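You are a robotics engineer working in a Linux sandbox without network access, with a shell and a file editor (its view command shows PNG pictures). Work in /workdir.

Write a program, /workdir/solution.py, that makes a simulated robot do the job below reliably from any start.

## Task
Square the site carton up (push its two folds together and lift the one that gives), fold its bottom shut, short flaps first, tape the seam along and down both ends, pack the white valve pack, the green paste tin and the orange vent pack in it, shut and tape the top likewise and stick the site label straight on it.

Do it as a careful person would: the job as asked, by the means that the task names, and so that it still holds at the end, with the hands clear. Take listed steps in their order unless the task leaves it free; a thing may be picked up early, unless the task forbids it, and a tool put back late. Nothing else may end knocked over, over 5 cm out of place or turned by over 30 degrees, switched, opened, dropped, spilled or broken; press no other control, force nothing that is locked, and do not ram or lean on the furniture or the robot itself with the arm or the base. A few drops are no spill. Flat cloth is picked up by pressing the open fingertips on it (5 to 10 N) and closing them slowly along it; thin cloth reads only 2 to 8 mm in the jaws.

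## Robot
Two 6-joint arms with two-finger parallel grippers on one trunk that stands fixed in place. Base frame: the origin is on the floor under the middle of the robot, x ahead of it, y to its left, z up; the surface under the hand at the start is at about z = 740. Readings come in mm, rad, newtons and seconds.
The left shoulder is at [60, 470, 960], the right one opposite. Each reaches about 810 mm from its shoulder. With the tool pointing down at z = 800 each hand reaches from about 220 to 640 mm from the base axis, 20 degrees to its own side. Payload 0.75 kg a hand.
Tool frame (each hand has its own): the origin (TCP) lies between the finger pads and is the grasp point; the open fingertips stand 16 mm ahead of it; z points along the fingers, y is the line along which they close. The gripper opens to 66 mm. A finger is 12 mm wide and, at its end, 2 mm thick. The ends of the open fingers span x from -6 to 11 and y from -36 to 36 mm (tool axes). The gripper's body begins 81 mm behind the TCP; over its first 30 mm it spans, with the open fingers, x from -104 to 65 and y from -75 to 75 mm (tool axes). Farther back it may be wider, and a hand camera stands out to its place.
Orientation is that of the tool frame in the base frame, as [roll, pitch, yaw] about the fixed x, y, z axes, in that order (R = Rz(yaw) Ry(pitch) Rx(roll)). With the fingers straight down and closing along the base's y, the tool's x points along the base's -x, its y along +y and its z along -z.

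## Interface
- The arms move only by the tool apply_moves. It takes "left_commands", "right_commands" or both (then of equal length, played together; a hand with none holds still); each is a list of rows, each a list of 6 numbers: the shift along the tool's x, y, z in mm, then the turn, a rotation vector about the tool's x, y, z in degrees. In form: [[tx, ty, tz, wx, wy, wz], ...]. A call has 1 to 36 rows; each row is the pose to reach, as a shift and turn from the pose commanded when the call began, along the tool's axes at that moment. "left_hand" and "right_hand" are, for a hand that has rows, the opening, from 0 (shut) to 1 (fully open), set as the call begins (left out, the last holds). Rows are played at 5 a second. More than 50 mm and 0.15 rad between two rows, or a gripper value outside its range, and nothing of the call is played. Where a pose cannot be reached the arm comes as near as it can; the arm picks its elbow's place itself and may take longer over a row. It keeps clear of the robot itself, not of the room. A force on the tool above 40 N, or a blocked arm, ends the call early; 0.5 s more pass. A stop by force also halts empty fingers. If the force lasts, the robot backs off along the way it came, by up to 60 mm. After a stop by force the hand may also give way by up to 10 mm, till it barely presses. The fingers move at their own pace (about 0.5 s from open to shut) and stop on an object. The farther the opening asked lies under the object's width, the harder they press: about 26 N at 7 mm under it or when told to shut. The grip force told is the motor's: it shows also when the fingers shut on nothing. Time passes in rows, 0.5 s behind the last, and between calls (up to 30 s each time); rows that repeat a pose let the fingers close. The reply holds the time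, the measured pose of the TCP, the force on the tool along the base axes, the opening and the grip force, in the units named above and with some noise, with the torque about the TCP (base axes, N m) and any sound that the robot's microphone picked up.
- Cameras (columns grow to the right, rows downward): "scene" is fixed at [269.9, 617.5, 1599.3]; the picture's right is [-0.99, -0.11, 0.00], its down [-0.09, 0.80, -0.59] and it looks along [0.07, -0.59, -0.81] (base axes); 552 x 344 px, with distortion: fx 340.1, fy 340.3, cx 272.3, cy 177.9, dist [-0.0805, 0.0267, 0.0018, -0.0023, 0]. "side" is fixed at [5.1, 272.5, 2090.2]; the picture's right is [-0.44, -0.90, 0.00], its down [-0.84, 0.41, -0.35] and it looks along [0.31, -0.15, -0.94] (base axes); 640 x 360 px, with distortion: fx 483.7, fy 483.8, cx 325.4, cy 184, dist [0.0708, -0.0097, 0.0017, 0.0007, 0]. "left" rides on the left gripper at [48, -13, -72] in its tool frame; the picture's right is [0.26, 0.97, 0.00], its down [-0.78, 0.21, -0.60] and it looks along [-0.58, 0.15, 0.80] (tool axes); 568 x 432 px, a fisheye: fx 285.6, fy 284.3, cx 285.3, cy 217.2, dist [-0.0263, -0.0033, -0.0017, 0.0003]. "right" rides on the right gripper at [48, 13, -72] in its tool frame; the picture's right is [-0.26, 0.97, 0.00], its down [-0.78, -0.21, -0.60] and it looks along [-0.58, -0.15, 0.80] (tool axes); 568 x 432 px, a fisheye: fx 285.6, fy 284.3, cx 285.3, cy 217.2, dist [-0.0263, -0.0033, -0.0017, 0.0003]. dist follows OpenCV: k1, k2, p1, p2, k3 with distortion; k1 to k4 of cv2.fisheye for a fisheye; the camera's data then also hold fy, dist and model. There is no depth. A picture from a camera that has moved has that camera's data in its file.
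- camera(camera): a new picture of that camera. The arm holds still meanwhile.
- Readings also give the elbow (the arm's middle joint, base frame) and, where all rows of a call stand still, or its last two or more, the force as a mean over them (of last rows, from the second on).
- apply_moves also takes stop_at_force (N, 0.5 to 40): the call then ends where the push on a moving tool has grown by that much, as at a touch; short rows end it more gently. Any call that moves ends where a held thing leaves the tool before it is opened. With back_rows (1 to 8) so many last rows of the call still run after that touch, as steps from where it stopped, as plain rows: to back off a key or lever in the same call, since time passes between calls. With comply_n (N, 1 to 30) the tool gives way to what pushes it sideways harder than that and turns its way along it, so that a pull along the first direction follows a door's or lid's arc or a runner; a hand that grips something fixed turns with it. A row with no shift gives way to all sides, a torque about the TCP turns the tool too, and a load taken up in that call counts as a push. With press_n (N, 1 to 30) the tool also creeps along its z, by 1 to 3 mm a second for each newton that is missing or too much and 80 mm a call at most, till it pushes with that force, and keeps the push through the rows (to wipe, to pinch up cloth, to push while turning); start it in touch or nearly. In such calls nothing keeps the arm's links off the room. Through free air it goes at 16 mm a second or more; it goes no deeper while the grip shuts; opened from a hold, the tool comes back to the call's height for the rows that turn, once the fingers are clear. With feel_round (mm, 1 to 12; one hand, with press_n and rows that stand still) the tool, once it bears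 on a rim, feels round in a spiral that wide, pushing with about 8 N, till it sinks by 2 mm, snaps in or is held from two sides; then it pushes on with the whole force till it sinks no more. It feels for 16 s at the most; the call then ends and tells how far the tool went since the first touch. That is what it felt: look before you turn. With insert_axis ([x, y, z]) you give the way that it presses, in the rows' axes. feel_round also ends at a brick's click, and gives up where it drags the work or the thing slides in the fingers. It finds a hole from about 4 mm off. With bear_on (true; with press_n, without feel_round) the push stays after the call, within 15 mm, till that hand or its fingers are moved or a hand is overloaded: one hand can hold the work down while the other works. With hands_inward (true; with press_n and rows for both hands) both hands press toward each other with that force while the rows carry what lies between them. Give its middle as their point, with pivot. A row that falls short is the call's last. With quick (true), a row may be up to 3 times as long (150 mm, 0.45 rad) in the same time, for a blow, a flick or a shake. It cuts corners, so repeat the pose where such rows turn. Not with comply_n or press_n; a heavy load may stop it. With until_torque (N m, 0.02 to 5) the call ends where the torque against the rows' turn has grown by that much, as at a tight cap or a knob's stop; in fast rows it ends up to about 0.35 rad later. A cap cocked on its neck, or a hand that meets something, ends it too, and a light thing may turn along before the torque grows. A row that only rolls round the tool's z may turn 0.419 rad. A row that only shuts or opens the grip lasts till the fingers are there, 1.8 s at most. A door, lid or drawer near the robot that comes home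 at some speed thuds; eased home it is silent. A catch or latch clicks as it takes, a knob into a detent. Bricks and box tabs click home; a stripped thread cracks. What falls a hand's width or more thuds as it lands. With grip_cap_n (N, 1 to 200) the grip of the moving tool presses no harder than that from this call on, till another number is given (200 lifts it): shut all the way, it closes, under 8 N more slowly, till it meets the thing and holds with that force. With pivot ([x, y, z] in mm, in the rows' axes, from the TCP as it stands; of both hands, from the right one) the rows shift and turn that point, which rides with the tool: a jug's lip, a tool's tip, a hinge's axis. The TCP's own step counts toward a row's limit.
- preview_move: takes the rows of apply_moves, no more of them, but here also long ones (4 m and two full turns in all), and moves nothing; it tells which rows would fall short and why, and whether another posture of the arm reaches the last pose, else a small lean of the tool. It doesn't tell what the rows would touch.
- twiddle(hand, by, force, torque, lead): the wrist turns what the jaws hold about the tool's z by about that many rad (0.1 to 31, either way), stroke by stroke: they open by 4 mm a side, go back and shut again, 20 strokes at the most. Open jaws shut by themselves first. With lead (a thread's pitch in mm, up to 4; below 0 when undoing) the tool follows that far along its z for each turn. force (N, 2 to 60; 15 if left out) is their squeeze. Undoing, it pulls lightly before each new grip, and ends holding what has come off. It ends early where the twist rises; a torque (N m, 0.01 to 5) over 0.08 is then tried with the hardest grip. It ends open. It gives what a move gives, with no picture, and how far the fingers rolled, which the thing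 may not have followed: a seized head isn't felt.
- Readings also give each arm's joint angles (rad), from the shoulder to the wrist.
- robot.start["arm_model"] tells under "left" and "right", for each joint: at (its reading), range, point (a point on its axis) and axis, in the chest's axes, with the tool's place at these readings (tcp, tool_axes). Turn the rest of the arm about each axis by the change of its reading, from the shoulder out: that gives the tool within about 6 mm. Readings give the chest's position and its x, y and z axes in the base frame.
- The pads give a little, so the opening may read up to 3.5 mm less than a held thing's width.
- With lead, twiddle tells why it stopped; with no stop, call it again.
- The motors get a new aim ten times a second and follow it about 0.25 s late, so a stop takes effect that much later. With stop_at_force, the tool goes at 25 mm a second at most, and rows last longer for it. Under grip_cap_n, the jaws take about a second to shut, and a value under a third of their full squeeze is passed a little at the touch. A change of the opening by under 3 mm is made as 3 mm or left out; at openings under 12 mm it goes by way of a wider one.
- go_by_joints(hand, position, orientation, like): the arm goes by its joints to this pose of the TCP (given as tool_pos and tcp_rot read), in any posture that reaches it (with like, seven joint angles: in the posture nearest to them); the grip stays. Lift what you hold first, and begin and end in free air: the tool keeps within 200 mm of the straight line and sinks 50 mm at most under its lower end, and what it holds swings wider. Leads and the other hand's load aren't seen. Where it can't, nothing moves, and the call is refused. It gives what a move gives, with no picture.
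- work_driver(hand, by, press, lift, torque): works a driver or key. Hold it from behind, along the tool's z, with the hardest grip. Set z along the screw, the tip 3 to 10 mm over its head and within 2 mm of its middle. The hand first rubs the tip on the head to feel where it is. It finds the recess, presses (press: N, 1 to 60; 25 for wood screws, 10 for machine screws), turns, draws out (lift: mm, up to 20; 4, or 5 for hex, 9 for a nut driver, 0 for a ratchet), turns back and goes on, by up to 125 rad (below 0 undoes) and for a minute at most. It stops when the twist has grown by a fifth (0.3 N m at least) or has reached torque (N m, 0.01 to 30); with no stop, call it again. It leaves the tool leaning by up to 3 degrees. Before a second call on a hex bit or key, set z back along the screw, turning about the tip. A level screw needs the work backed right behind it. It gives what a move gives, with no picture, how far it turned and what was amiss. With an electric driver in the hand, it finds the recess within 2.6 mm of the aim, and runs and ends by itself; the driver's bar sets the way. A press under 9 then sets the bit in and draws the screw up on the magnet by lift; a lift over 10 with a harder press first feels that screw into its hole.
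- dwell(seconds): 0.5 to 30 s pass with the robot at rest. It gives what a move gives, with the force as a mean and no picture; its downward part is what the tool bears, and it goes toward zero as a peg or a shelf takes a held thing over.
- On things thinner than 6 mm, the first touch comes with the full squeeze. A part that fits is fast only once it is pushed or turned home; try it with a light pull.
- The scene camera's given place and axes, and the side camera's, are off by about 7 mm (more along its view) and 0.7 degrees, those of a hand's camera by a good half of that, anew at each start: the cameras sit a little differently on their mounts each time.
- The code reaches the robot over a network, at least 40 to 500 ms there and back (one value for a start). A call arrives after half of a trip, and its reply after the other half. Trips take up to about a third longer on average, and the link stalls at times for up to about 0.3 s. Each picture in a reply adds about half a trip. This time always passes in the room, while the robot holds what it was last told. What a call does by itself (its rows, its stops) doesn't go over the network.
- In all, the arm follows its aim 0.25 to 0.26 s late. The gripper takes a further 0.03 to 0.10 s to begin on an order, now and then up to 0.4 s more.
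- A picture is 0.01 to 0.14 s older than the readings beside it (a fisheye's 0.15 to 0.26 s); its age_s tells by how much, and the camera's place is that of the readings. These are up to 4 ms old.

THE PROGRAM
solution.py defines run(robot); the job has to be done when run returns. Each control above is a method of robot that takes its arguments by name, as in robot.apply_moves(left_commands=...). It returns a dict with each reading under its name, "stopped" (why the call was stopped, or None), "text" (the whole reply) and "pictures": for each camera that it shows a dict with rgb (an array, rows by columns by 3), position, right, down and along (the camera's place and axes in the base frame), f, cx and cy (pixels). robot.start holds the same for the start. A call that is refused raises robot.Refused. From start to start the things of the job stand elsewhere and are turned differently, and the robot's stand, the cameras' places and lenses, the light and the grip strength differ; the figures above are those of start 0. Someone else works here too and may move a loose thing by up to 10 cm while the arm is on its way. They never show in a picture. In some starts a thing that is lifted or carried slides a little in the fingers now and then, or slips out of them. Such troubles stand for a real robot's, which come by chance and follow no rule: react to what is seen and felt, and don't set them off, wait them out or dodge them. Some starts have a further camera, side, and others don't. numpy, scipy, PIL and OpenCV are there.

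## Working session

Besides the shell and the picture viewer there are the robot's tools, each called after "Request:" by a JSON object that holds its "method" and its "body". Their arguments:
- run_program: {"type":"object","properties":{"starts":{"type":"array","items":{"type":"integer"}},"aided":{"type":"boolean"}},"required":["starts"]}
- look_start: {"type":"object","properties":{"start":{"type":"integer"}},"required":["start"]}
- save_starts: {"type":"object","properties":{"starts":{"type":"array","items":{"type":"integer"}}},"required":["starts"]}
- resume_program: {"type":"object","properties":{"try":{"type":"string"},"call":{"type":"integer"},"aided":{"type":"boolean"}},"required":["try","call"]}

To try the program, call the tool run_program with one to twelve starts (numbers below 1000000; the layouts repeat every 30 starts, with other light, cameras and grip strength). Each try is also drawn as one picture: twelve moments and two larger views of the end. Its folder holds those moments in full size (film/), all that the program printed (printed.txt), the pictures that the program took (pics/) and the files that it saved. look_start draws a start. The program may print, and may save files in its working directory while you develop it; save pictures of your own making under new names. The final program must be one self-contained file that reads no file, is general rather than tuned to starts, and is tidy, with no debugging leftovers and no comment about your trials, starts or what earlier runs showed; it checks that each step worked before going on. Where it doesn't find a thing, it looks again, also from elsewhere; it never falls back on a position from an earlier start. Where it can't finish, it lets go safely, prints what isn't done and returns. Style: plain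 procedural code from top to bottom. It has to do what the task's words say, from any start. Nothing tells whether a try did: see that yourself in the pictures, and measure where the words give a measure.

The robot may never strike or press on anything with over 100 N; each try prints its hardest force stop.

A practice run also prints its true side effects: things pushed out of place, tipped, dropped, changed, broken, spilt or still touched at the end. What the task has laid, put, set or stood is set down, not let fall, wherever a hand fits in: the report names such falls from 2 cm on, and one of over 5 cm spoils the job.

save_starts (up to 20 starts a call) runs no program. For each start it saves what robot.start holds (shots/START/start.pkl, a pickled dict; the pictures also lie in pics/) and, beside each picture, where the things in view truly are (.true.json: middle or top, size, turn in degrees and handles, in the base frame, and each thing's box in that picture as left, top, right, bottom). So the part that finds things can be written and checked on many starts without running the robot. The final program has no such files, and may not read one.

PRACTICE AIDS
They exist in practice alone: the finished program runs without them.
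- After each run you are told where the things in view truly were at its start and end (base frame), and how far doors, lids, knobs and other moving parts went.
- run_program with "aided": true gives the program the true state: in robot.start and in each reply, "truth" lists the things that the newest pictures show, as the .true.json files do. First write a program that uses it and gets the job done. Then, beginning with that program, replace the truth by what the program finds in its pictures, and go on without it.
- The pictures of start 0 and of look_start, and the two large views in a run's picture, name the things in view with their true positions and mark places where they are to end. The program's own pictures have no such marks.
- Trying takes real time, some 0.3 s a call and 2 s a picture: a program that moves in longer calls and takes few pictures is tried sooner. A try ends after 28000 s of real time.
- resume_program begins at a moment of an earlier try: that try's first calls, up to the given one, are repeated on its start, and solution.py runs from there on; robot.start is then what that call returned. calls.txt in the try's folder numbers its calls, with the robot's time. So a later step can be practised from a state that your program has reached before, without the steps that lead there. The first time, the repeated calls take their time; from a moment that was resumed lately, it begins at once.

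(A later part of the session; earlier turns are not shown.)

View /workdir/view/a.png

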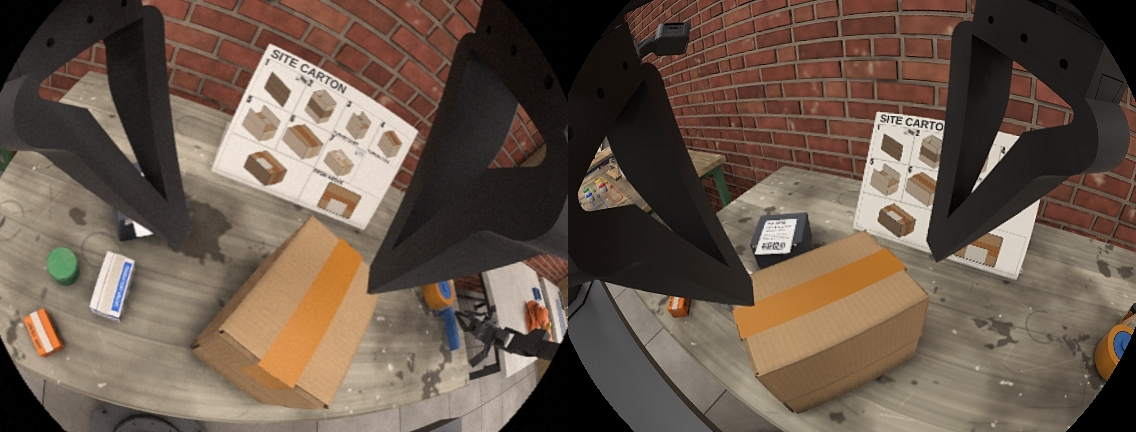

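```bash
cd /workdir; wc -l src/*.py; cat src/a_core.py
```

```text
  545 src/a_core.py
  171 src/b_room.py
   59 src/c_carton.py
  170 src/d_sight.py
  120 src/e_things.py
  130 src/f_poses.py
  251 src/g_plans.py
   98 src/h_look.py
  187 src/i_goods.py
  170 src/j_square.py
  154 src/k_fold.py
   94 src/l_pack.py
   81 src/z_run.py
 2230 total
import re
from itertools import product

import numpy as np
import cv2
from scipy.optimize import least_squares
from scipy.spatial.transform import Rotation

X, Y, Z = np.eye(3)
BENCH = 740.0
L, R = "left", "right"
SIDE = {L: -1, R: 1}
TIP = np.array([3.0, 0, 16])  # the middle between the fingertips, in the tool frame
S = {}  # what the program knows: readings, calibration, the things on the bench


class Trouble(Exception):
    """A step did not work and cannot be made good."""


# ---------------------------------------------------------------- geometry

def unit(v):
    v = np.asarray(v, float)
    return v / np.linalg.norm(v)


def pose(p, rotation=None):
    T = np.eye(4)
    T[:3, 3] = p
    if rotation is not None:
        T[:3, :3] = rotation
    return T


def inv(T):
    return pose(-T[:3, :3].T @ T[:3, 3], T[:3, :3].T)


def at(T, points):
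    return np.asarray(points, float) @ T[:3, :3].T + T[:3, 3]


def turn(degrees):
    return Rotation.from_rotvec(np.radians(np.asarray(degrees, float))).as_matrix()


def angles(rotation):
    return np.degrees(Rotation.from_matrix(rotation).as_rotvec())


def rot_z(a):
    c, s = np.cos(a), np.sin(a)
    return np.array([[c, -s, 0], [s, c, 0], [0, 0, 1.0]])


def rot_y(a):
    c, s = np.cos(a), np.sin(a)
    return np.array([[c, 0, s], [0, 1.0, 0], [-s, 0, c]])


def rot_x(a):
    c, s = np.cos(a), np.sin(a)
    return np.array([[1.0, 0, 0], [0, c, -s], [0, s, c]])


def sind(a):
    return np.sin(np.radians(a))


def cosd(a):
    return np.cos(np.radians(a))


def wrap(a, period=360.0):
    return (a + period / 2) % period - period / 2


def placed(x, y, yaw, z=BENCH):
    return pose([x, y, z], rot_z(np.radians(yaw)))


def yaw_of(T):
    return np.degrees(np.arctan2(T[1, 0], T[0, 0]))


def axes(z, x=None, y=None):
    """The orientation that points along z, with its x (or y) as near to the given one as can be."""
    z = unit(z)
    if x is None:
        x = np.cross(y, z)
    x = unit(x - z * np.dot(x, z))
    return np.column_stack([x, np.cross(z, x), z])


def spun(degrees):
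    return pose(np.zeros(3), turn(degrees))


def shifted(T, d):
    return pose(T[:3, 3] + d, T[:3, :3])


def turned(T, point, degrees):
    return pose(point, turn(degrees)) @ shifted(T, -np.asarray(point, float))


def tip_at(point, rotation):
    """The tool pose that has the fingertips at a point."""
    return pose(np.asarray(point, float) - rotation @ TIP, rotation)


def gap(A, B):
    """Shift (mm) and turn (degrees) from pose A to pose B, in base axes."""
    return np.r_[B[:3, 3] - A[:3, 3], angles(B[:3, :3] @ A[:3, :3].T)]


def between(A, B, t):
    d = gap(A, B) * t
    return pose(A[:3, 3] + d[:3], turn(d[3:]) @ A[:3, :3])


# ---------------------------------------------------------------- the arms

LOW = np.array([-3.054, -1.815, 0.035, -3.054, 0.0, -3.054])
HIGH = np.array([3.054, 1.2217, 3.1067, 3.054, 2.199, 3.054])
SOFTNESS = np.radians([0.8, 0.165, 0.13, 0.8, 0.48, 0.9])  # per N m
FRICTION = np.radians([0.13, 0.66, 0.42, 0.16, 0.2, 0.17])
PARKED = np.radians([-12.0, -14.0, 98.0, 0.0, 92.0, 0.0])
SHOULDER = {hand: pose([60, -470 * s, 960]) for hand, s in SIDE.items()}


def links(hand, q):
    """Frames of the upper arm, the forearm, the wrist and the tool."""
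    s = SIDE[hand]
    upper = S["shoulder"][hand] @ pose(np.zeros(3), rot_z(s * q[0]) @ rot_y(q[1]))
    fore = upper @ pose([60, 0, 300], rot_y(q[2]))
    wrist = fore @ pose([0, 0, 300], rot_z(s * q[3]) @ rot_y(q[4]))
    return upper, fore, wrist, wrist @ pose([0, 0, 200], rot_z(s * q[5]))


def forward(hand, q):
    return links(hand, q)[3]


def inverse(hand, T):
    """Joint angles for a tool pose, with the wrist bent forward; None where the arm is too short."""
    s, T = SIDE[hand], inv(S["shoulder"][hand]) @ T
    w = T[:3, 3] - 200 * T[:3, 2]
    out, upper = np.hypot(w[0], w[1]), np.hypot(60, 300)
    c = (w @ w - upper ** 2 - 300 ** 2) / (600 * upper)
    if abs(c) > 1:
        return None
    bend, crank = np.arccos(c), np.arctan2(60, 300)
    waist = np.arctan2(w[1], w[0])
    shoulder = np.arctan2(out, w[2]) - np.arctan2(300 * np.sin(bend), upper + 300 * np.cos(bend)) - crank
    M = (rot_z(waist) @ rot_y(shoulder + bend + crank)).T @ T[:3, :3]
    return np.array([s * waist, shoulder, bend + crank, s * np.arctan2(M[1, 2], M[0, 2]),
                     np.arccos(np.clip(M[2, 2], -1, 1)), s * np.arctan2(M[2, 1], -M[2, 0])])


def to_motors(hand, q):
    """The tool pose that the robot itself reckons for some joint readings."""
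    return SHOULDER[hand] @ inv(S["shoulder"][hand]) @ forward(hand, q)


def from_motors(hand, T):
    return inverse(hand, S["shoulder"][hand] @ inv(SHOULDER[hand]) @ T)


def leeway(q):
    """Degrees left to the nearest joint limit, the stretched elbow or the stretched wrist."""
    if q is None:
        return -90.0
    return np.degrees(min((q - LOW).min(), (HIGH - q).min(), (q[2] - 0.4) / 2))


def sag(hand, q, push=np.zeros(3)):
    """How far the joints give under the arm's weight, its load and a push (N) that it exerts."""
    s = SIDE[hand]
    upper, fore, wrist, tool = links(hand, q)
    axis = np.array([s * Z, upper[:3, 1], fore[:3, 1], s * fore[:3, 2], wrist[:3, 1], s * wrist[:3, 2]])
    lever = np.zeros((6, 3))
    lever[:2] += 5.9 * upper[:3, 2] + upper[:3, 0]
    lever[:3] += 3.3 * fore[:3, 2]
    lever += 0.65 * wrist[:3, 2] - 0.1 * tool[:3, 0]
    weight, centre = S["load"][hand]
    origin = np.array([upper[:3, 3]] * 2 + [fore[:3, 3]] + [wrist[:3, 3]] * 3)
    lever += weight * (at(tool, centre) - origin) / 1000
    torque = np.cross(lever, -Z) - np.cross(at(tool, S["point"][hand]) - origin, push) / 1000
    return SOFTNESS * (torque * axis).sum(1)


def strength(hand, T, way):
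    """The hardest push (N) one way at a pose, before the arm takes itself for blocked."""
    q = inverse(hand, T)
    return 0.0 if q is None else 0.133 / np.abs(sag(hand, q, way) - sag(hand, q)).max()


def read_pose(reply, hand):
    return pose(reply[hand + "_tool_pos"], Rotation.from_euler("xyz", reply[hand + "_tcp_rot"]).as_matrix())


def joints(hand):
    """The true joint angles, from the last reading."""
    return S["read"][hand] + S["offset"][hand]


def tool(hand):
    return forward(hand, joints(hand))


def opening(hand):
    return S["reply"][hand + "_grip_width"]


def force(hand):
    return np.array(S["reply"][hand + "_force"], float)


def take_readings(reply):
    S["reply"] = {k: v for k, v in reply.items() if k != "pictures"}
    S["rips"] = S.get("rips", 0) + len(re.findall(r"\brip\b", reply.get("text", "")))
    for hand in SIDE:
        told = np.array(reply[hand + "_joint angles"])[[0, 1, 3, 4, 5, 6]]
        fine = from_motors(hand, read_pose(reply, hand))
        S["read"][hand] = fine if fine is not None and np.abs(fine - told).max() < 0.02 else told


def trust_reading(hand):
    """In free air the reading shows where the motors are aimed."""
    q = S["read"][hand]
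    S["command"][hand] = to_motors(hand, q - sag(hand, q) + FRICTION * S["drag"][hand])
    S["aim"][hand], S["push"][hand] = joints(hand), np.zeros(3)


def commands(hand, path, push):
    """Motor poses that bring the true tool along a path of joint angles, against sag and friction."""
    out, drag = [], S["drag"][hand]
    before = S["aim"][hand] - sag(hand, S["aim"][hand], S["push"][hand])
    for q, now in zip(path, np.linspace(S["push"][hand], push, len(path) + 1)[1:]):
        strained = q - sag(hand, q, now)
        drag = np.clip(drag + (strained - before) / 0.002, -1, 1)
        before = strained
        out.append((to_motors(hand, strained - S["offset"][hand] + FRICTION * drag), drag, q, now))
    return out


def play(paths, grip=None, push=None, **options):
    """Play joint paths of equal length, a row a point. True if they ended at a touch that was asked for.

    The hands named in push bear on something, with a force that changes steadily to the one given."""
    push = push or {}
    paths = {**{hand: [S["aim"][hand]] * len(next(iter(paths.values()))) for hand in push}, **paths}
    steps = {hand: commands(hand, path, push.get(hand, np.zeros(3))) for hand, path in paths.items()}
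    first = {hand: S["command"][hand] for hand in paths}
    rows = {hand: [] for hand in paths}
    for k in range(len(next(iter(steps.values())))):
        hops = [gap(first[hand], steps[hand][k][0]) for hand in paths]
        parts = int(max(max(np.linalg.norm(d[:3]) / 48, np.linalg.norm(d[3:]) / 8.3) for d in hops)) + 1
        for hand in paths:
            T, *rest = steps[hand][k]
            rows[hand] += [(between(first[hand], T, (i + 1) / parts), *rest) for i in range(parts)]
            first[hand] = T
    total = len(rows[hand])
    size = -(-total // -(-total // 36))
    for k in range(0, total, size):
        call = dict(options)
        for hand in paths:
            moves = [inv(S["command"][hand]) @ T for T, *_ in rows[hand][k:k + size]]
            call[hand + "_commands"] = [np.r_[M[:3, 3], angles(M[:3, :3])].round(3).tolist() for M in moves]
            if grip and hand in grip and k == 0:
                call[hand + "_hand"] = float(np.clip(grip[hand] / 66, 0, 1))
        reply = S["robot"].apply_moves(**call)
        take_readings(reply)
        stopped = reply["stopped"] or ""
        for hand in paths:
            S["command"][hand], S["drag"][hand], S["aim"][hand], S["push"][hand] = rows[hand][k:k + size][-1]
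            if stopped or hand not in push:
                trust_reading(hand)
        if "now the measured" in stopped:
            S["command"] = {hand: read_pose(reply, hand) for hand in SIDE}
        if "held thing left" in stopped and all(S["held"][hand] is None for hand in SIDE if f"{hand} hand" in stopped):
            done = min(k + int(re.search(r"row (\d+)", stopped)[1]), total) - 1
            rest = {hand: [q for _, _, q, _ in rows[hand][done:]] if hand in paths
                    else [S["aim"][hand]] * (total - done) for hand in SIDE}
            return play(rest, push={**{h: S["push"][h] for h in SIDE if h not in paths}, **push}, **options)
        if stopped and "stop_at_force" not in options:
            raise Trouble(stopped)
        if stopped:
            return True
    return False


def paced(paths, speed):
    """Resample joint paths of equal length to rows at a tool speed (mm/s), easing in and out."""
    cost = 0
    for hand, path in paths.items():
        tools = [forward(hand, q) for q in path]
        hops = np.array([gap(a, b) for a, b in zip(tools, tools[1:])])
        cost = np.maximum(cost, np.maximum.reduce([
            np.linalg.norm(hops[:, :3], axis=1), 5.0 * np.linalg.norm(hops[:, 3:], axis=1),
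            170 * np.abs(np.diff(path, axis=0)).max(1)]))
    way = np.r_[0, np.cumsum(cost + 1e-6)]
    count = int(way[-1] / (speed / 5)) + 1
    pace = np.minimum(1.0, 0.4 * np.minimum(np.arange(1, count + 3), np.arange(count + 2, 0, -1)))
    if way[-1] < 8:
        pace = np.ones(1)
    marks = np.cumsum(pace) / pace.sum() * way[-1]
    return {hand: np.column_stack([np.interp(marks, way, column) for column in np.array(path).T])
            for hand, path in paths.items()}


def solved(hand, poses):
    path = [inverse(hand, T) for T in poses]
    if any(leeway(q) < 0 for q in path):
        raise Trouble(f"the {hand} arm cannot reach along its way")


def follow(ways, speed=150, **options):
    """Lead the tools through lists of poses of equal length, in straight lines."""
    paths = {}
    for hand, way in ways.items():
        way = [forward(hand, S["aim"][hand])] + list(way)
        parts = max(1, 12 // (len(way) - 1))
        paths[hand] = solved(hand, way[:1] + [between(a, b, (i + 1) / parts)
                                              for a, b in zip(way, way[1:]) for i in range(parts)])
    return play(paced(paths, speed), **options)


def swing(goals, speed=200, **options):
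    """Go to joint angles on a straight line of the joints."""
    return play(paced({hand: np.linspace(S["aim"][hand], q, 16) for hand, q in goals.items()}, speed), **options)


def settle(goals, within=1.5):
    """Take out what the soft joints have left over at poses in free air."""
    for _ in range(3):
        off = {hand: T for hand, T in goals.items() if np.linalg.norm(gap(tool(hand), T)[:3]) > within}
        if not off:
            return
        play({hand: solved(hand, [T]) for hand, T in off.items()})


def bear(push, rows=4):
    """Change the force with which the hands push where they stand."""
    return play({hand: [S["aim"][hand]] * rows for hand in push}, push=push)


def set_grip(hand, width, rows=3, **options):
    """Work the fingers while the arm stands still."""
    reply = S["robot"].apply_moves(**{hand + "_commands": [[0.0] * 6] * rows,
                                      hand + "_hand": float(np.clip(width / 66, 0, 1))}, **options)
    take_readings(reply)
    return opening(hand)


def carry(hand, balls=None, weight=0.0, centre=TIP, point=TIP):
    """Note what a hand holds, in its tool frame: its shape, its weight (N) and centre, and the point it pushes with."""
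    S["held"][hand], S["load"][hand], S["point"][hand] = balls, (weight, centre), point


def begin(robot):
    S.update(robot=robot, shoulder=dict(SHOULDER))
    S.update({name: {} for name in ("read", "command", "aim", "push", "offset", "drag", "held", "load", "point",
                                    "mount", "told_mount", "white", "at", "room")})
    take_readings(robot.start)
    for hand in SIDE:
        S["offset"][hand] = S["drag"][hand] = np.zeros(6)
        carry(hand)
        S["mount"][hand] = S["told_mount"][hand] = (
            inv(read_pose(robot.start, hand)) @ told_place(robot.start["pictures"][hand]))
        trust_reading(hand)


# ---------------------------------------------------------------- the cameras

def told_place(picture):
    u, _, v = np.linalg.svd(np.column_stack([picture["right"], picture["down"], picture["along"]]))
    return pose(picture["position"], u @ v)


def place_of(view):
    """Where the hand camera of a picture truly was."""
    hand = view["name"]
    return forward(hand, view["read"] + S["offset"][hand]) @ S["mount"][hand]


def look(hand):
    """A new picture of a hand's camera, with its true place."""
    take_readings(S["robot"].dwell(seconds=0.5))
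    view = dict(S["robot"].camera(camera=hand)["pictures"][hand], name=hand)
    q = from_motors(hand, told_place(view) @ inv(S["told_mount"][hand]))
    view["read"] = q if q is not None and np.abs(q - S["read"][hand]).max() < 0.03 else S["read"][hand]
    view["place"] = place_of(view)
    view["arms"] = np.vstack([arm_balls(arm, joints(arm), laden=False) for arm in SIDE])
    return view


def project(view, points):
    """Pixels of points in the base frame."""
    points = np.asarray(points, float)
    x, y, z = at(inv(view["place"]), points.reshape(-1, 3)).T
    k = view["dist"]
    if view["model"] == "fisheye":
        r = np.hypot(x, y) + 1e-9
        t = np.arctan2(r, z)
        t2 = np.minimum(t * t, 2.5)
        g = t * (1 + t2 * (k[0] + t2 * (k[1] + t2 * (k[2] + t2 * k[3])))) / r
        u, v = x * g, y * g
    else:
        x, y = x / np.maximum(z, 1.0), y / np.maximum(z, 1.0)
        r2 = np.minimum(x * x + y * y, 1.5)
        g = 1 + r2 * (k[0] + r2 * (k[1] + r2 * k[4]))
        u = x * g + 2 * k[2] * x * y + k[3] * (r2 + 2 * x * x)
        v = y * g + 2 * k[3] * x * y + k[2] * (r2 + 2 * y * y)
    pixels = np.stack([u * view["f"] + view["cx"], v * view["fy"] + view["cy"]], -1)
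    return pixels.reshape(points.shape[:-1] + (2,))


def in_picture(view, pixels, rim=4):
    rows, columns = view["rgb"].shape[:2]
    u, v = pixels[..., 0], pixels[..., 1]
    inside = (u > rim) & (v > rim) & (u < columns - 1 - rim) & (v < rows - 1 - rim)
    if view["model"] == "fisheye":
        inside &= np.hypot(u - view["cx"], v - view["cy"]) < 0.98 * view["f"] - rim
    return inside


def grid(corner, right, down, columns, rows):
    return (np.asarray(corner, float) + np.arange(columns)[None, :, None] * np.asarray(right, float)
            + np.arange(rows)[:, None, None] * np.asarray(down, float))


def sampled(view, points, image=None):
    """What a picture shows at an array (rows, columns, 3) of points, and which of them are in it."""
    pixels = project(view, points).astype(np.float32)
    image = view["rgb"] if image is None else image
    return cv2.remap(image, pixels[..., 0], pixels[..., 1], cv2.INTER_LINEAR), in_picture(view, pixels)


# ---------------------------------------------------------------- calibration

SURVEY = np.radians([[-26, 10, 110, 61, 65, 99], [53, 7, 100, 4, 60, 83], [34, 29, 74, 34, 82, 42],
                     [47, 46, 59, -35, 83, -120], [66, 25, 86, -48, 99, -111], [36, -32, 154, -66, 50, -48],
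                     [-57, -23, 141, 54, 66, 8]])


def bench_marks(view):
    """Marks in the grain of the bench: their places on it, their looks and their rays in the camera."""
    eye = view["place"][:3, 3]
    points = grid([230, eye[1] - 450, BENCH], X, Y, 620, 900)
    flat, inside = sampled(view, points)
    inside &= np.linalg.norm(points - eye, axis=2) < 1.9 * (eye[2] - BENCH)
    grey = cv2.GaussianBlur(cv2.cvtColor(flat, cv2.COLOR_RGB2GRAY), (0, 0), 0.8)
    sift = cv2.SIFT_create(contrastThreshold=0.008, edgeThreshold=8)
    found = sift.detect(grey, cv2.erode(inside.astype(np.uint8), np.ones((9, 9))))
    found = sorted({k.pt: k for k in found}.values(), key=lambda k: -k.response)[:1500]
    if len(found) < 12:
        return None
    for k in found:
        k.angle = 0
    found, looks = sift.compute(grey, found)
    places = points[0, 0] + np.array([[*k.pt, 0] for k in found])
    return places, looks, at(inv(view["place"]), places)


def shared_marks(a, b, reach):
    """Rays to the marks that two pictures have in common."""
    unlike = (a[1] ** 2).sum(1)[:, None] + (b[1] ** 2).sum(1) - 2 * a[1] @ b[1].T
    unlike[np.hypot(a[0][:, :1] - b[0][:, 0], a[0][:, 1:2] - b[0][:, 1]) > reach] = 1e9
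    partner, best = unlike.argmin(1), np.partition(unlike, 1, axis=1)
    i = np.flatnonzero((best[:, 0] < 0.7 * best[:, 1]) & (best[:, 0] < 260 ** 2)
                       & (unlike.argmin(0)[partner] == np.arange(len(partner))))
    if len(i) < 12:
        return None
    _, fits = cv2.findHomography(a[0][i, :2], b[0][partner[i], :2], cv2.RANSAC, 1.5)
    if fits is None or fits.sum() < 12:
        return None
    i = i[fits.ravel() > 0]
    return a[2][i], b[2][partner[i]]


def calibrate(views):
    """Find the errors of joints, hand cameras and shoulders that make all pictures of the bench agree."""
    spread = np.tile([1, 0.7, 0.5, 2, 1.5, 2.5, 4, 4, 4, 0.35, 0.35, 0.35, 2, 2.5, 2, 0.3, 0.5, 0.01], 2)

    def adopt(errors):
        for hand, e in zip(SIDE, errors.reshape(2, -1)):
            S["offset"][hand] = np.radians(e[:6])
            S["mount"][hand] = shifted(spun(e[9:12]) @ S["told_mount"][hand], e[6:9])
            S["shoulder"][hand] = SHOULDER[hand] @ pose(e[12:15], turn(e[15:]))
        for view in views:
            view["place"] = place_of(view)

    def mismatch(errors):
        adopt(errors)
        places = np.array([view["place"] for view in views])
        hits, ranges = [], 0
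        for index, ray in ((first, rays_a), (second, rays_b)):
            way = np.einsum("nij,nj->ni", places[index, :3, :3], ray)
            way *= ((BENCH - places[index, 2, 3]) / way[:, 2])[:, None]
            hits.append(places[index, :2, 3] + way[:, :2])
            ranges = ranges + np.linalg.norm(way, axis=1)
        return (hits[0] - hits[1]) * (600 / ranges)[:, None]

    errors = np.zeros(36)
    for reach, scales in ((110, (30, 10, 4, 2, 1)), (6, (1, 0.7, 0.7))):
        marks = [bench_marks(view) for view in views]
        pairs = [(i, j, shared_marks(marks[i], marks[j], reach))
                 for i in range(len(views)) for j in range(i) if marks[i] and marks[j]]
        pairs = [p for p in pairs if p[2]]
        if sum(views[i]["name"] != views[j]["name"] for i, j, _ in pairs) < 2 or len(pairs) < len(views):
            return False
        first, second = (np.concatenate([[p[k]] * len(p[2][0]) for p in pairs]) for k in (0, 1))
        rays_a, rays_b = (np.vstack([p[2][k] for p in pairs]) for k in (0, 1))
        share = np.concatenate([[min(1.0, 30 / len(p[2][0]))] * len(p[2][0]) for p in pairs])
        for scale in scales:
            for _ in range(2):
                miss = mismatch(errors)
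                weight = np.repeat(share / (scale ** 2 + (miss ** 2).sum(1)), 2)
                slope = np.column_stack([(mismatch(errors + d) - miss).ravel() * 1e3 for d in np.eye(36) / 1e3])
                errors = errors - np.linalg.solve(slope.T @ (slope * weight[:, None]) + np.diag(spread ** -2.0),
                                                  slope.T @ (miss.ravel() * weight) + errors / spread ** 2)
        left_over = np.median(np.linalg.norm(mismatch(errors), axis=1))
    for hand in SIDE:
        S["aim"][hand] = joints(hand)
    S["fit"] = (len(pairs), len(first), left_over, errors)
    return left_over < 1.5


def survey():
    """Look the bench over with both hand cameras and calibrate the arms on what they saw."""
    views = []
    swing({hand: PARKED for hand in SIDE})
    for extra in (0.0, 0.12):
        for hand in SIDE:
            for q in SURVEY:
                swing({hand: q - [extra, 0, extra / 2, 0, 0, 2 * extra]})
                views.append(look(hand))
            swing({hand: PARKED})
        if calibrate(views):
            return views
    raise Trouble("the arms could not be calibrated on the bench")
```

```bash
cd /workdir; cat src/j_square.py; cat src/z_run.py
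```

```text
# ---------------------------------------------------------------- squaring the carton and standing it up

def drag_flat(places, alongs):
    """Lead the flat carton through some places under the open fingertips of one hand or both."""
    ways = {hand: plan_press(hand, places, options)[1] for hand, options in alongs.items()}
    for hand, way in ways.items():
        travel(hand, shifted(way[0], 110 * Z), then=way * (len(ways) == 1), grip={hand: 66 if len(ways) == 1 else 58})
    if not still_there("flat carton", R):
        raise Trouble("the flat carton is no longer where it was")
    press = {hand: -8 * Z for hand in ways}
    follow({hand: [shifted(way[0], 12 * Z)] for hand, way in ways.items()}, 90)
    follow({hand: way[:1] for hand, way in ways.items()}, 30, push={hand: 0 * Z for hand in ways})
    bear(press)
    follow({hand: way[1:] for hand, way in ways.items()}, 45, push=press)
    follow({hand: [shifted(way[-1], (way[-1] - tool(hand))[:3, 3] * [1, 1, 0])] for hand, way in ways.items()}, 30, push=press)
    for hand in ways:
        S["aim"][hand] = joints(hand)
    bear({hand: 0 * Z for hand in ways})
    follow({hand: [shifted(tool(hand), 50 * Z)] for hand in ways}, 70)
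    note("flat carton", places[-1])


def plan_squaring(F, K, skip):
    """The flat carton's way to a place where it can be squared: slid there, or slid, turned and slid again."""
    rating, (G,) = plan_flat(F, K, skip)
    plans = [(rating + 4, [G])]
    for by in np.array([-70, -80, -60]) - yaw_of(F) if rating < 12 else ():
        first, (P,) = plan_turn(F, by, skip)
        Q = turning(P, by)[-1]
        second, (G,) = plan_flat(Q, K, skip)
        plans.append((min(first + 5, second), [P, Q, G]))
    return max(plans, key=lambda plan: plan[0])[1]


def prepare_squaring():
    """Clear the goods and the gun out of the way, and bring the flat carton to where it has room."""
    loose = (*MOVABLE, "tape gun")
    K = S["work"] = plan_work(STILTS, loose)
    zones = [block(placed(K[0, 3] - 10, K[1, 3] + 15, 0), [420, 400, 400]), block(plan_packing(loose), [290, 240, 400])]
    for attempt in range(7):
        F = see("flat carton")
        way = [F] if rate_flat(F, K, loose) > (12 if attempt < 4 else 4) else plan_squaring(F, K, loose)
        swept = [between(a, b, t) for a, b in zip([F] + way, way) for t in (0.25, 0.5, 0.75, 1) if way[0] is not F]
        make_room(zones + [block(W, [410, 290, 400]) for W in swept] + [block(way[-1], [670, 290, 400], [-35, 0, 0])])
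        if way[0] is F:
            return
        if len(way) > 1 and np.hypot(*(way[0] - F)[:2, 3]) < 20:
            drag_flat([between(F, way[1], t) for t in np.linspace(0, 1, 5)], {L: (-120, -150), R: (100,)})
        elif np.hypot(*(way[0] - F)[:2, 3]) > 3:
            drag_flat([F, way[0]], {R: (0, 40, 80)})
    raise Trouble("the flat carton could not be brought to a place with room to square it")


def open_fold(rise):
    """Push the flat carton's folds together and lift the right one. True if it gave."""
    B = front_wall(S["at"]["flat carton"])
    stop = plan_stop(B)[1]
    travel(L, shifted(stop_finger(B, *stop, 14), 90 * Z), grip={L: 0})
    travel(R, shifted(fold_push(B, 2, 14), 90 * Z), grip={R: 24})
    if not still_there("flat carton", R):
        raise Trouble("the flat carton is no longer where it was")
    B = front_wall(S["at"]["flat carton"])
    floor = {L: stop_finger(B, *stop, 12), R: fold_push(B, 2, 34, 1.1 - fold_line(2)[2])}
    follow({hand: [shifted(T, 8 * Z)] for hand, T in floor.items()}, 70)
    follow({hand: [shifted(T, -3 * Z)] for hand, T in floor.items()}, 15, push={hand: -1.5 * Z for hand in SIDE})
    low = {hand: np.clip((tool(hand) - T)[2, 3], -4, 4) for hand, T in floor.items()}

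    def right(angle, back=0.0):
        return fold_push(B, angle, back, rise + low[R])

    def squeeze(newtons):
        return {L: newtons * B[:3, 0] - 1.5 * Z, R: -newtons * B[:3, 0]}

    follow({R: [shifted(right(2, 30), 12 * Z)]}, 40)
    follow({R: [shifted(right(2, 8), 3 * Z)]}, 30)
    follow({L: [shifted(stop_finger(B, *stop), low[L] * Z)], R: [right(2)]}, 15, push=squeeze(1))
    bear(squeeze(6))
    follow({R: [right(11)]}, 25, push=squeeze(6))
    for share in (0.55, 0.8, 1):
        bear(squeeze(share * hardest_squeeze(B)), 5)
    follow({R: [right(20), right(35)]}, 30, push=squeeze(9))
    spans = [np.linalg.norm(at(tool(R), TIP) - at(tool(L), TIP)), np.linalg.norm(at(right(35), TIP) - at(stop_finger(B, *stop), TIP))]
    print("spans", *spans)
    if spans[0] > spans[1] + 8:
        follow({R: [right(20), right(2)]}, 30, push=squeeze(5))
        bear(squeeze(0))
        follow({L: [floor[L], shifted(floor[L], 60 * Z)], R: [right(2, 12), shifted(right(2, 12), 60 * Z)]}, 60)
        return False
    del S["at"]["flat carton"], S["room"]["flat carton"]
    follow({R: [right(a) for a in (45, 57, 69, 80)]}, 45, push=squeeze(3))
    follow({R: [right(a) for a in (67, 54, 41, 28)]}, 45, push=squeeze(0))
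    follow({L: [floor[L], shifted(floor[L], 60 * Z)], R: [right(28, 20), backed(right(28, 20), 50)]}, 60)
    note_carton(lying(B, 28))
    return True


def fold_over():
    """Take the raised fold between the right fingers and bring it so far over that the tube springs back square."""
    box = S["carton"]
    start, B = box["shear"] + 90, lying_on(box)
    stop = plan_stop(B)[1]
    travel(L, shifted(stop_finger(B, *stop, 25), 30 * Z), grip={L: 0})
    follow({L: [shifted(stop_finger(B, *stop, 12), 3 * Z), shifted(stop_finger(B, *stop, 1), 1.5 * Z)]}, 40)
    travel(R, fold_fork(B, start, 45), grip={R: 24})
    follow({R: [fold_fork(B, start, 8)]}, 40)
    way = np.linspace(start, max(start, 84), 7)
    follow({R: [fold_fork(B, a, b) for a, b in zip(way, (4, 3, 2, 1, 0, 0, 0))]}, 40, push={R: -2 * B[:3, 0] - 2 * Z})
    bear({R: -(12 * Z + 3 * B[:3, 0]) * (1 if start < 60 else 0.4)})
    follow({L: [shifted(stop_finger(B, *stop, 14), 8 * Z), shifted(stop_finger(B, *stop, 50), 110 * Z)]}, 80)
    travel(L, PARKED, grip={L: 66})
    follow({R: [fold_fork(B, a) for a in (92, 100, 108)]}, 40, push={R: -7 * Z})
    follow({R: [fold_fork(B, a) for a in (117, 126, 135)]}, 40, push={R: -4 * Z})
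    follow({R: [fold_fork(B, a) for a in np.linspace(135, 88, 7)[1:]]}, 40, push={R: -2 * Z})
    withdraw(R, 30, 40, 50)
    note_carton(lying(B, 90))


def square_up():
    """Open the flat carton into a tube, and fold that over till it stays square."""
    if "flat carton" in S["at"]:
        for rise in (1.2, 2.7, -0.3, 1.2, 4.0):
            if open_fold(rise):
                break
            prepare_squaring()
        else:
            raise Trouble("neither fold of the flat carton gave")
    for _ in range(5):
        B = lying_on(S["carton"])
        if see_carton(S["carton"], play_mm=20, others=[lying(B, angle) for angle in (28, 60, 90)])["shear"] > -7:
            return
        fold_over()
    raise Trouble("the carton does not stay square")


def stand_up():
    """Take the lying tube by its upper near flap and the wall behind that, and stand it with that end up."""
    box = S["carton"]
    rating, option = plan_raising(box, S["work"])
    entry, carrying, leaving = raising_way(box, S["work"], *option)
    carry_carton(box, entry, carrying, leaving)


def pinch(hand):
    if not 1.2 < set_grip(hand, 0, 4, grip_cap_n=200) < 7:
        raise Trouble("the carton's flap was missed")


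def carry_carton(box, entry, carrying, leaving):
    travel(R, entry[0], then=entry + carrying + leaving, grip={R: 36})
    settle({R: entry[0]})
    follow({R: entry[1:]}, 50)
    pinch(R)
    follow({R: carrying[:-1]}, 90)
    follow({R: carrying[-1:]}, 25, push={R: -1.5 * Z})
    set_grip(R, 30)
    note_carton(dict(box, K=carrying[-1] @ inv(entry[-1]) @ box["K"]))
    follow({R: leaving}, 70)


def place_carton(rate, seen=False):
    """See that the standing carton is at a place that is rated well, or else take it to the work place by a long flap."""
    for attempt in range(4):
        box = S["carton"] if seen and attempt == 0 else see_carton(S["carton"])
        off = gap(box["K"], S["work"])
        if rate(box["K"]) > 15 - 4 * attempt or np.hypot(*off[:2]) < 7 and abs(off[5]) < 2.5:
            return box
        carry_carton(box, *plan_shift(box, S["work"])[1])
    raise Trouble("the carton could not be put in place")


# ---------------------------------------------------------------- the job

def put_gun_back():
    if np.abs(gap(S["at"]["tape gun"], S["gun home"])).max() > 20:
        take_gun()
        lay_gun(around(S["gun home"]))


def park():
    for hand in SIDE:
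        travel(hand, PARKED, grip={hand: 66})


STEPS = (("look the bench over", take_stock), ("make room", prepare_squaring),
         ("square the carton up", square_up), ("stand it up", stand_up),
         ("fold its bottom shut", lambda: shut_end(138)), ("tape the bottom", tape_seam), ("turn it over", turn_over),
         *((f"pack the {name}", lambda name=name: pack(name)) for name in GOODS),
         ("fold its top shut", lambda: shut_end(130)), ("tape the top", tape_seam), ("stick the label on", stick_label),
         ("put the tape gun back", put_gun_back), ("clear the hands", park))


def lift_clear(hand):
    """Take a hand away from what it touches: straight up out of the carton, or else back along its fingers."""
    T = tool(hand)
    inside = "carton" in S and (np.abs(at(inv(S["carton"]["K"]) @ T, TIP)) < [105, 70, 50]).all()
    withdraw(hand, *((0, 170) if inside else (70, 60)), 50)


def let_go():
    """After a mishap: stop pushing, put down what is still held, and take both hands clear."""
    for hand in SIDE:
        trust_reading(hand)
    holder, name, taken = S.get("in hand", (None, None, None))
    if holder and opening(holder) < 12:
        del S["in hand"]
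        S["at"][name] = placed(*(tool(holder) @ inv(taken))[:2, 3], yaw_of(S["at"][name]))
        holder = None
    for hand in SIDE:
        if hand != holder:
            carry(hand)
            set_grip(hand, min(66, opening(hand) + 24), grip_cap_n=200)
            if np.abs(joints(hand) - PARKED).max() > 0.1:
                lift_clear(hand)
    if holder:
        withdraw(holder, 0, 170 if name in GOODS and "carton" in S else 40)
        if name in GOODS:
            travel(holder, shifted(S["at"][name] @ taken, 30 * Z), speed=130)
            set_down(S["at"][name])
        else:
            lay_gun(around(S["at"][name]))
    park()


def attempt(step):
    """Do a step; after a mishap, free the hands and begin it anew from what is then seen."""
    for again in (True, True, True, False):
        try:
            return step()
        except (Trouble, S["robot"].Refused) as trouble:
            print("Mishap:", trouble)
            for _ in range(3):
                try:
                    let_go()
                    break
                except (Trouble, S["robot"].Refused) as further:
                    print("While letting go:", further)
            if not again:
                raise Trouble(str(trouble))


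def run(robot):
    begin(robot)
    for k, (name, step) in enumerate(STEPS):
        try:
            attempt(step)
        except Trouble:
            print("Not done:", "; ".join(name for name, _ in STEPS[k:]))
            return
    print("The carton is packed, taped and labelled.")
```

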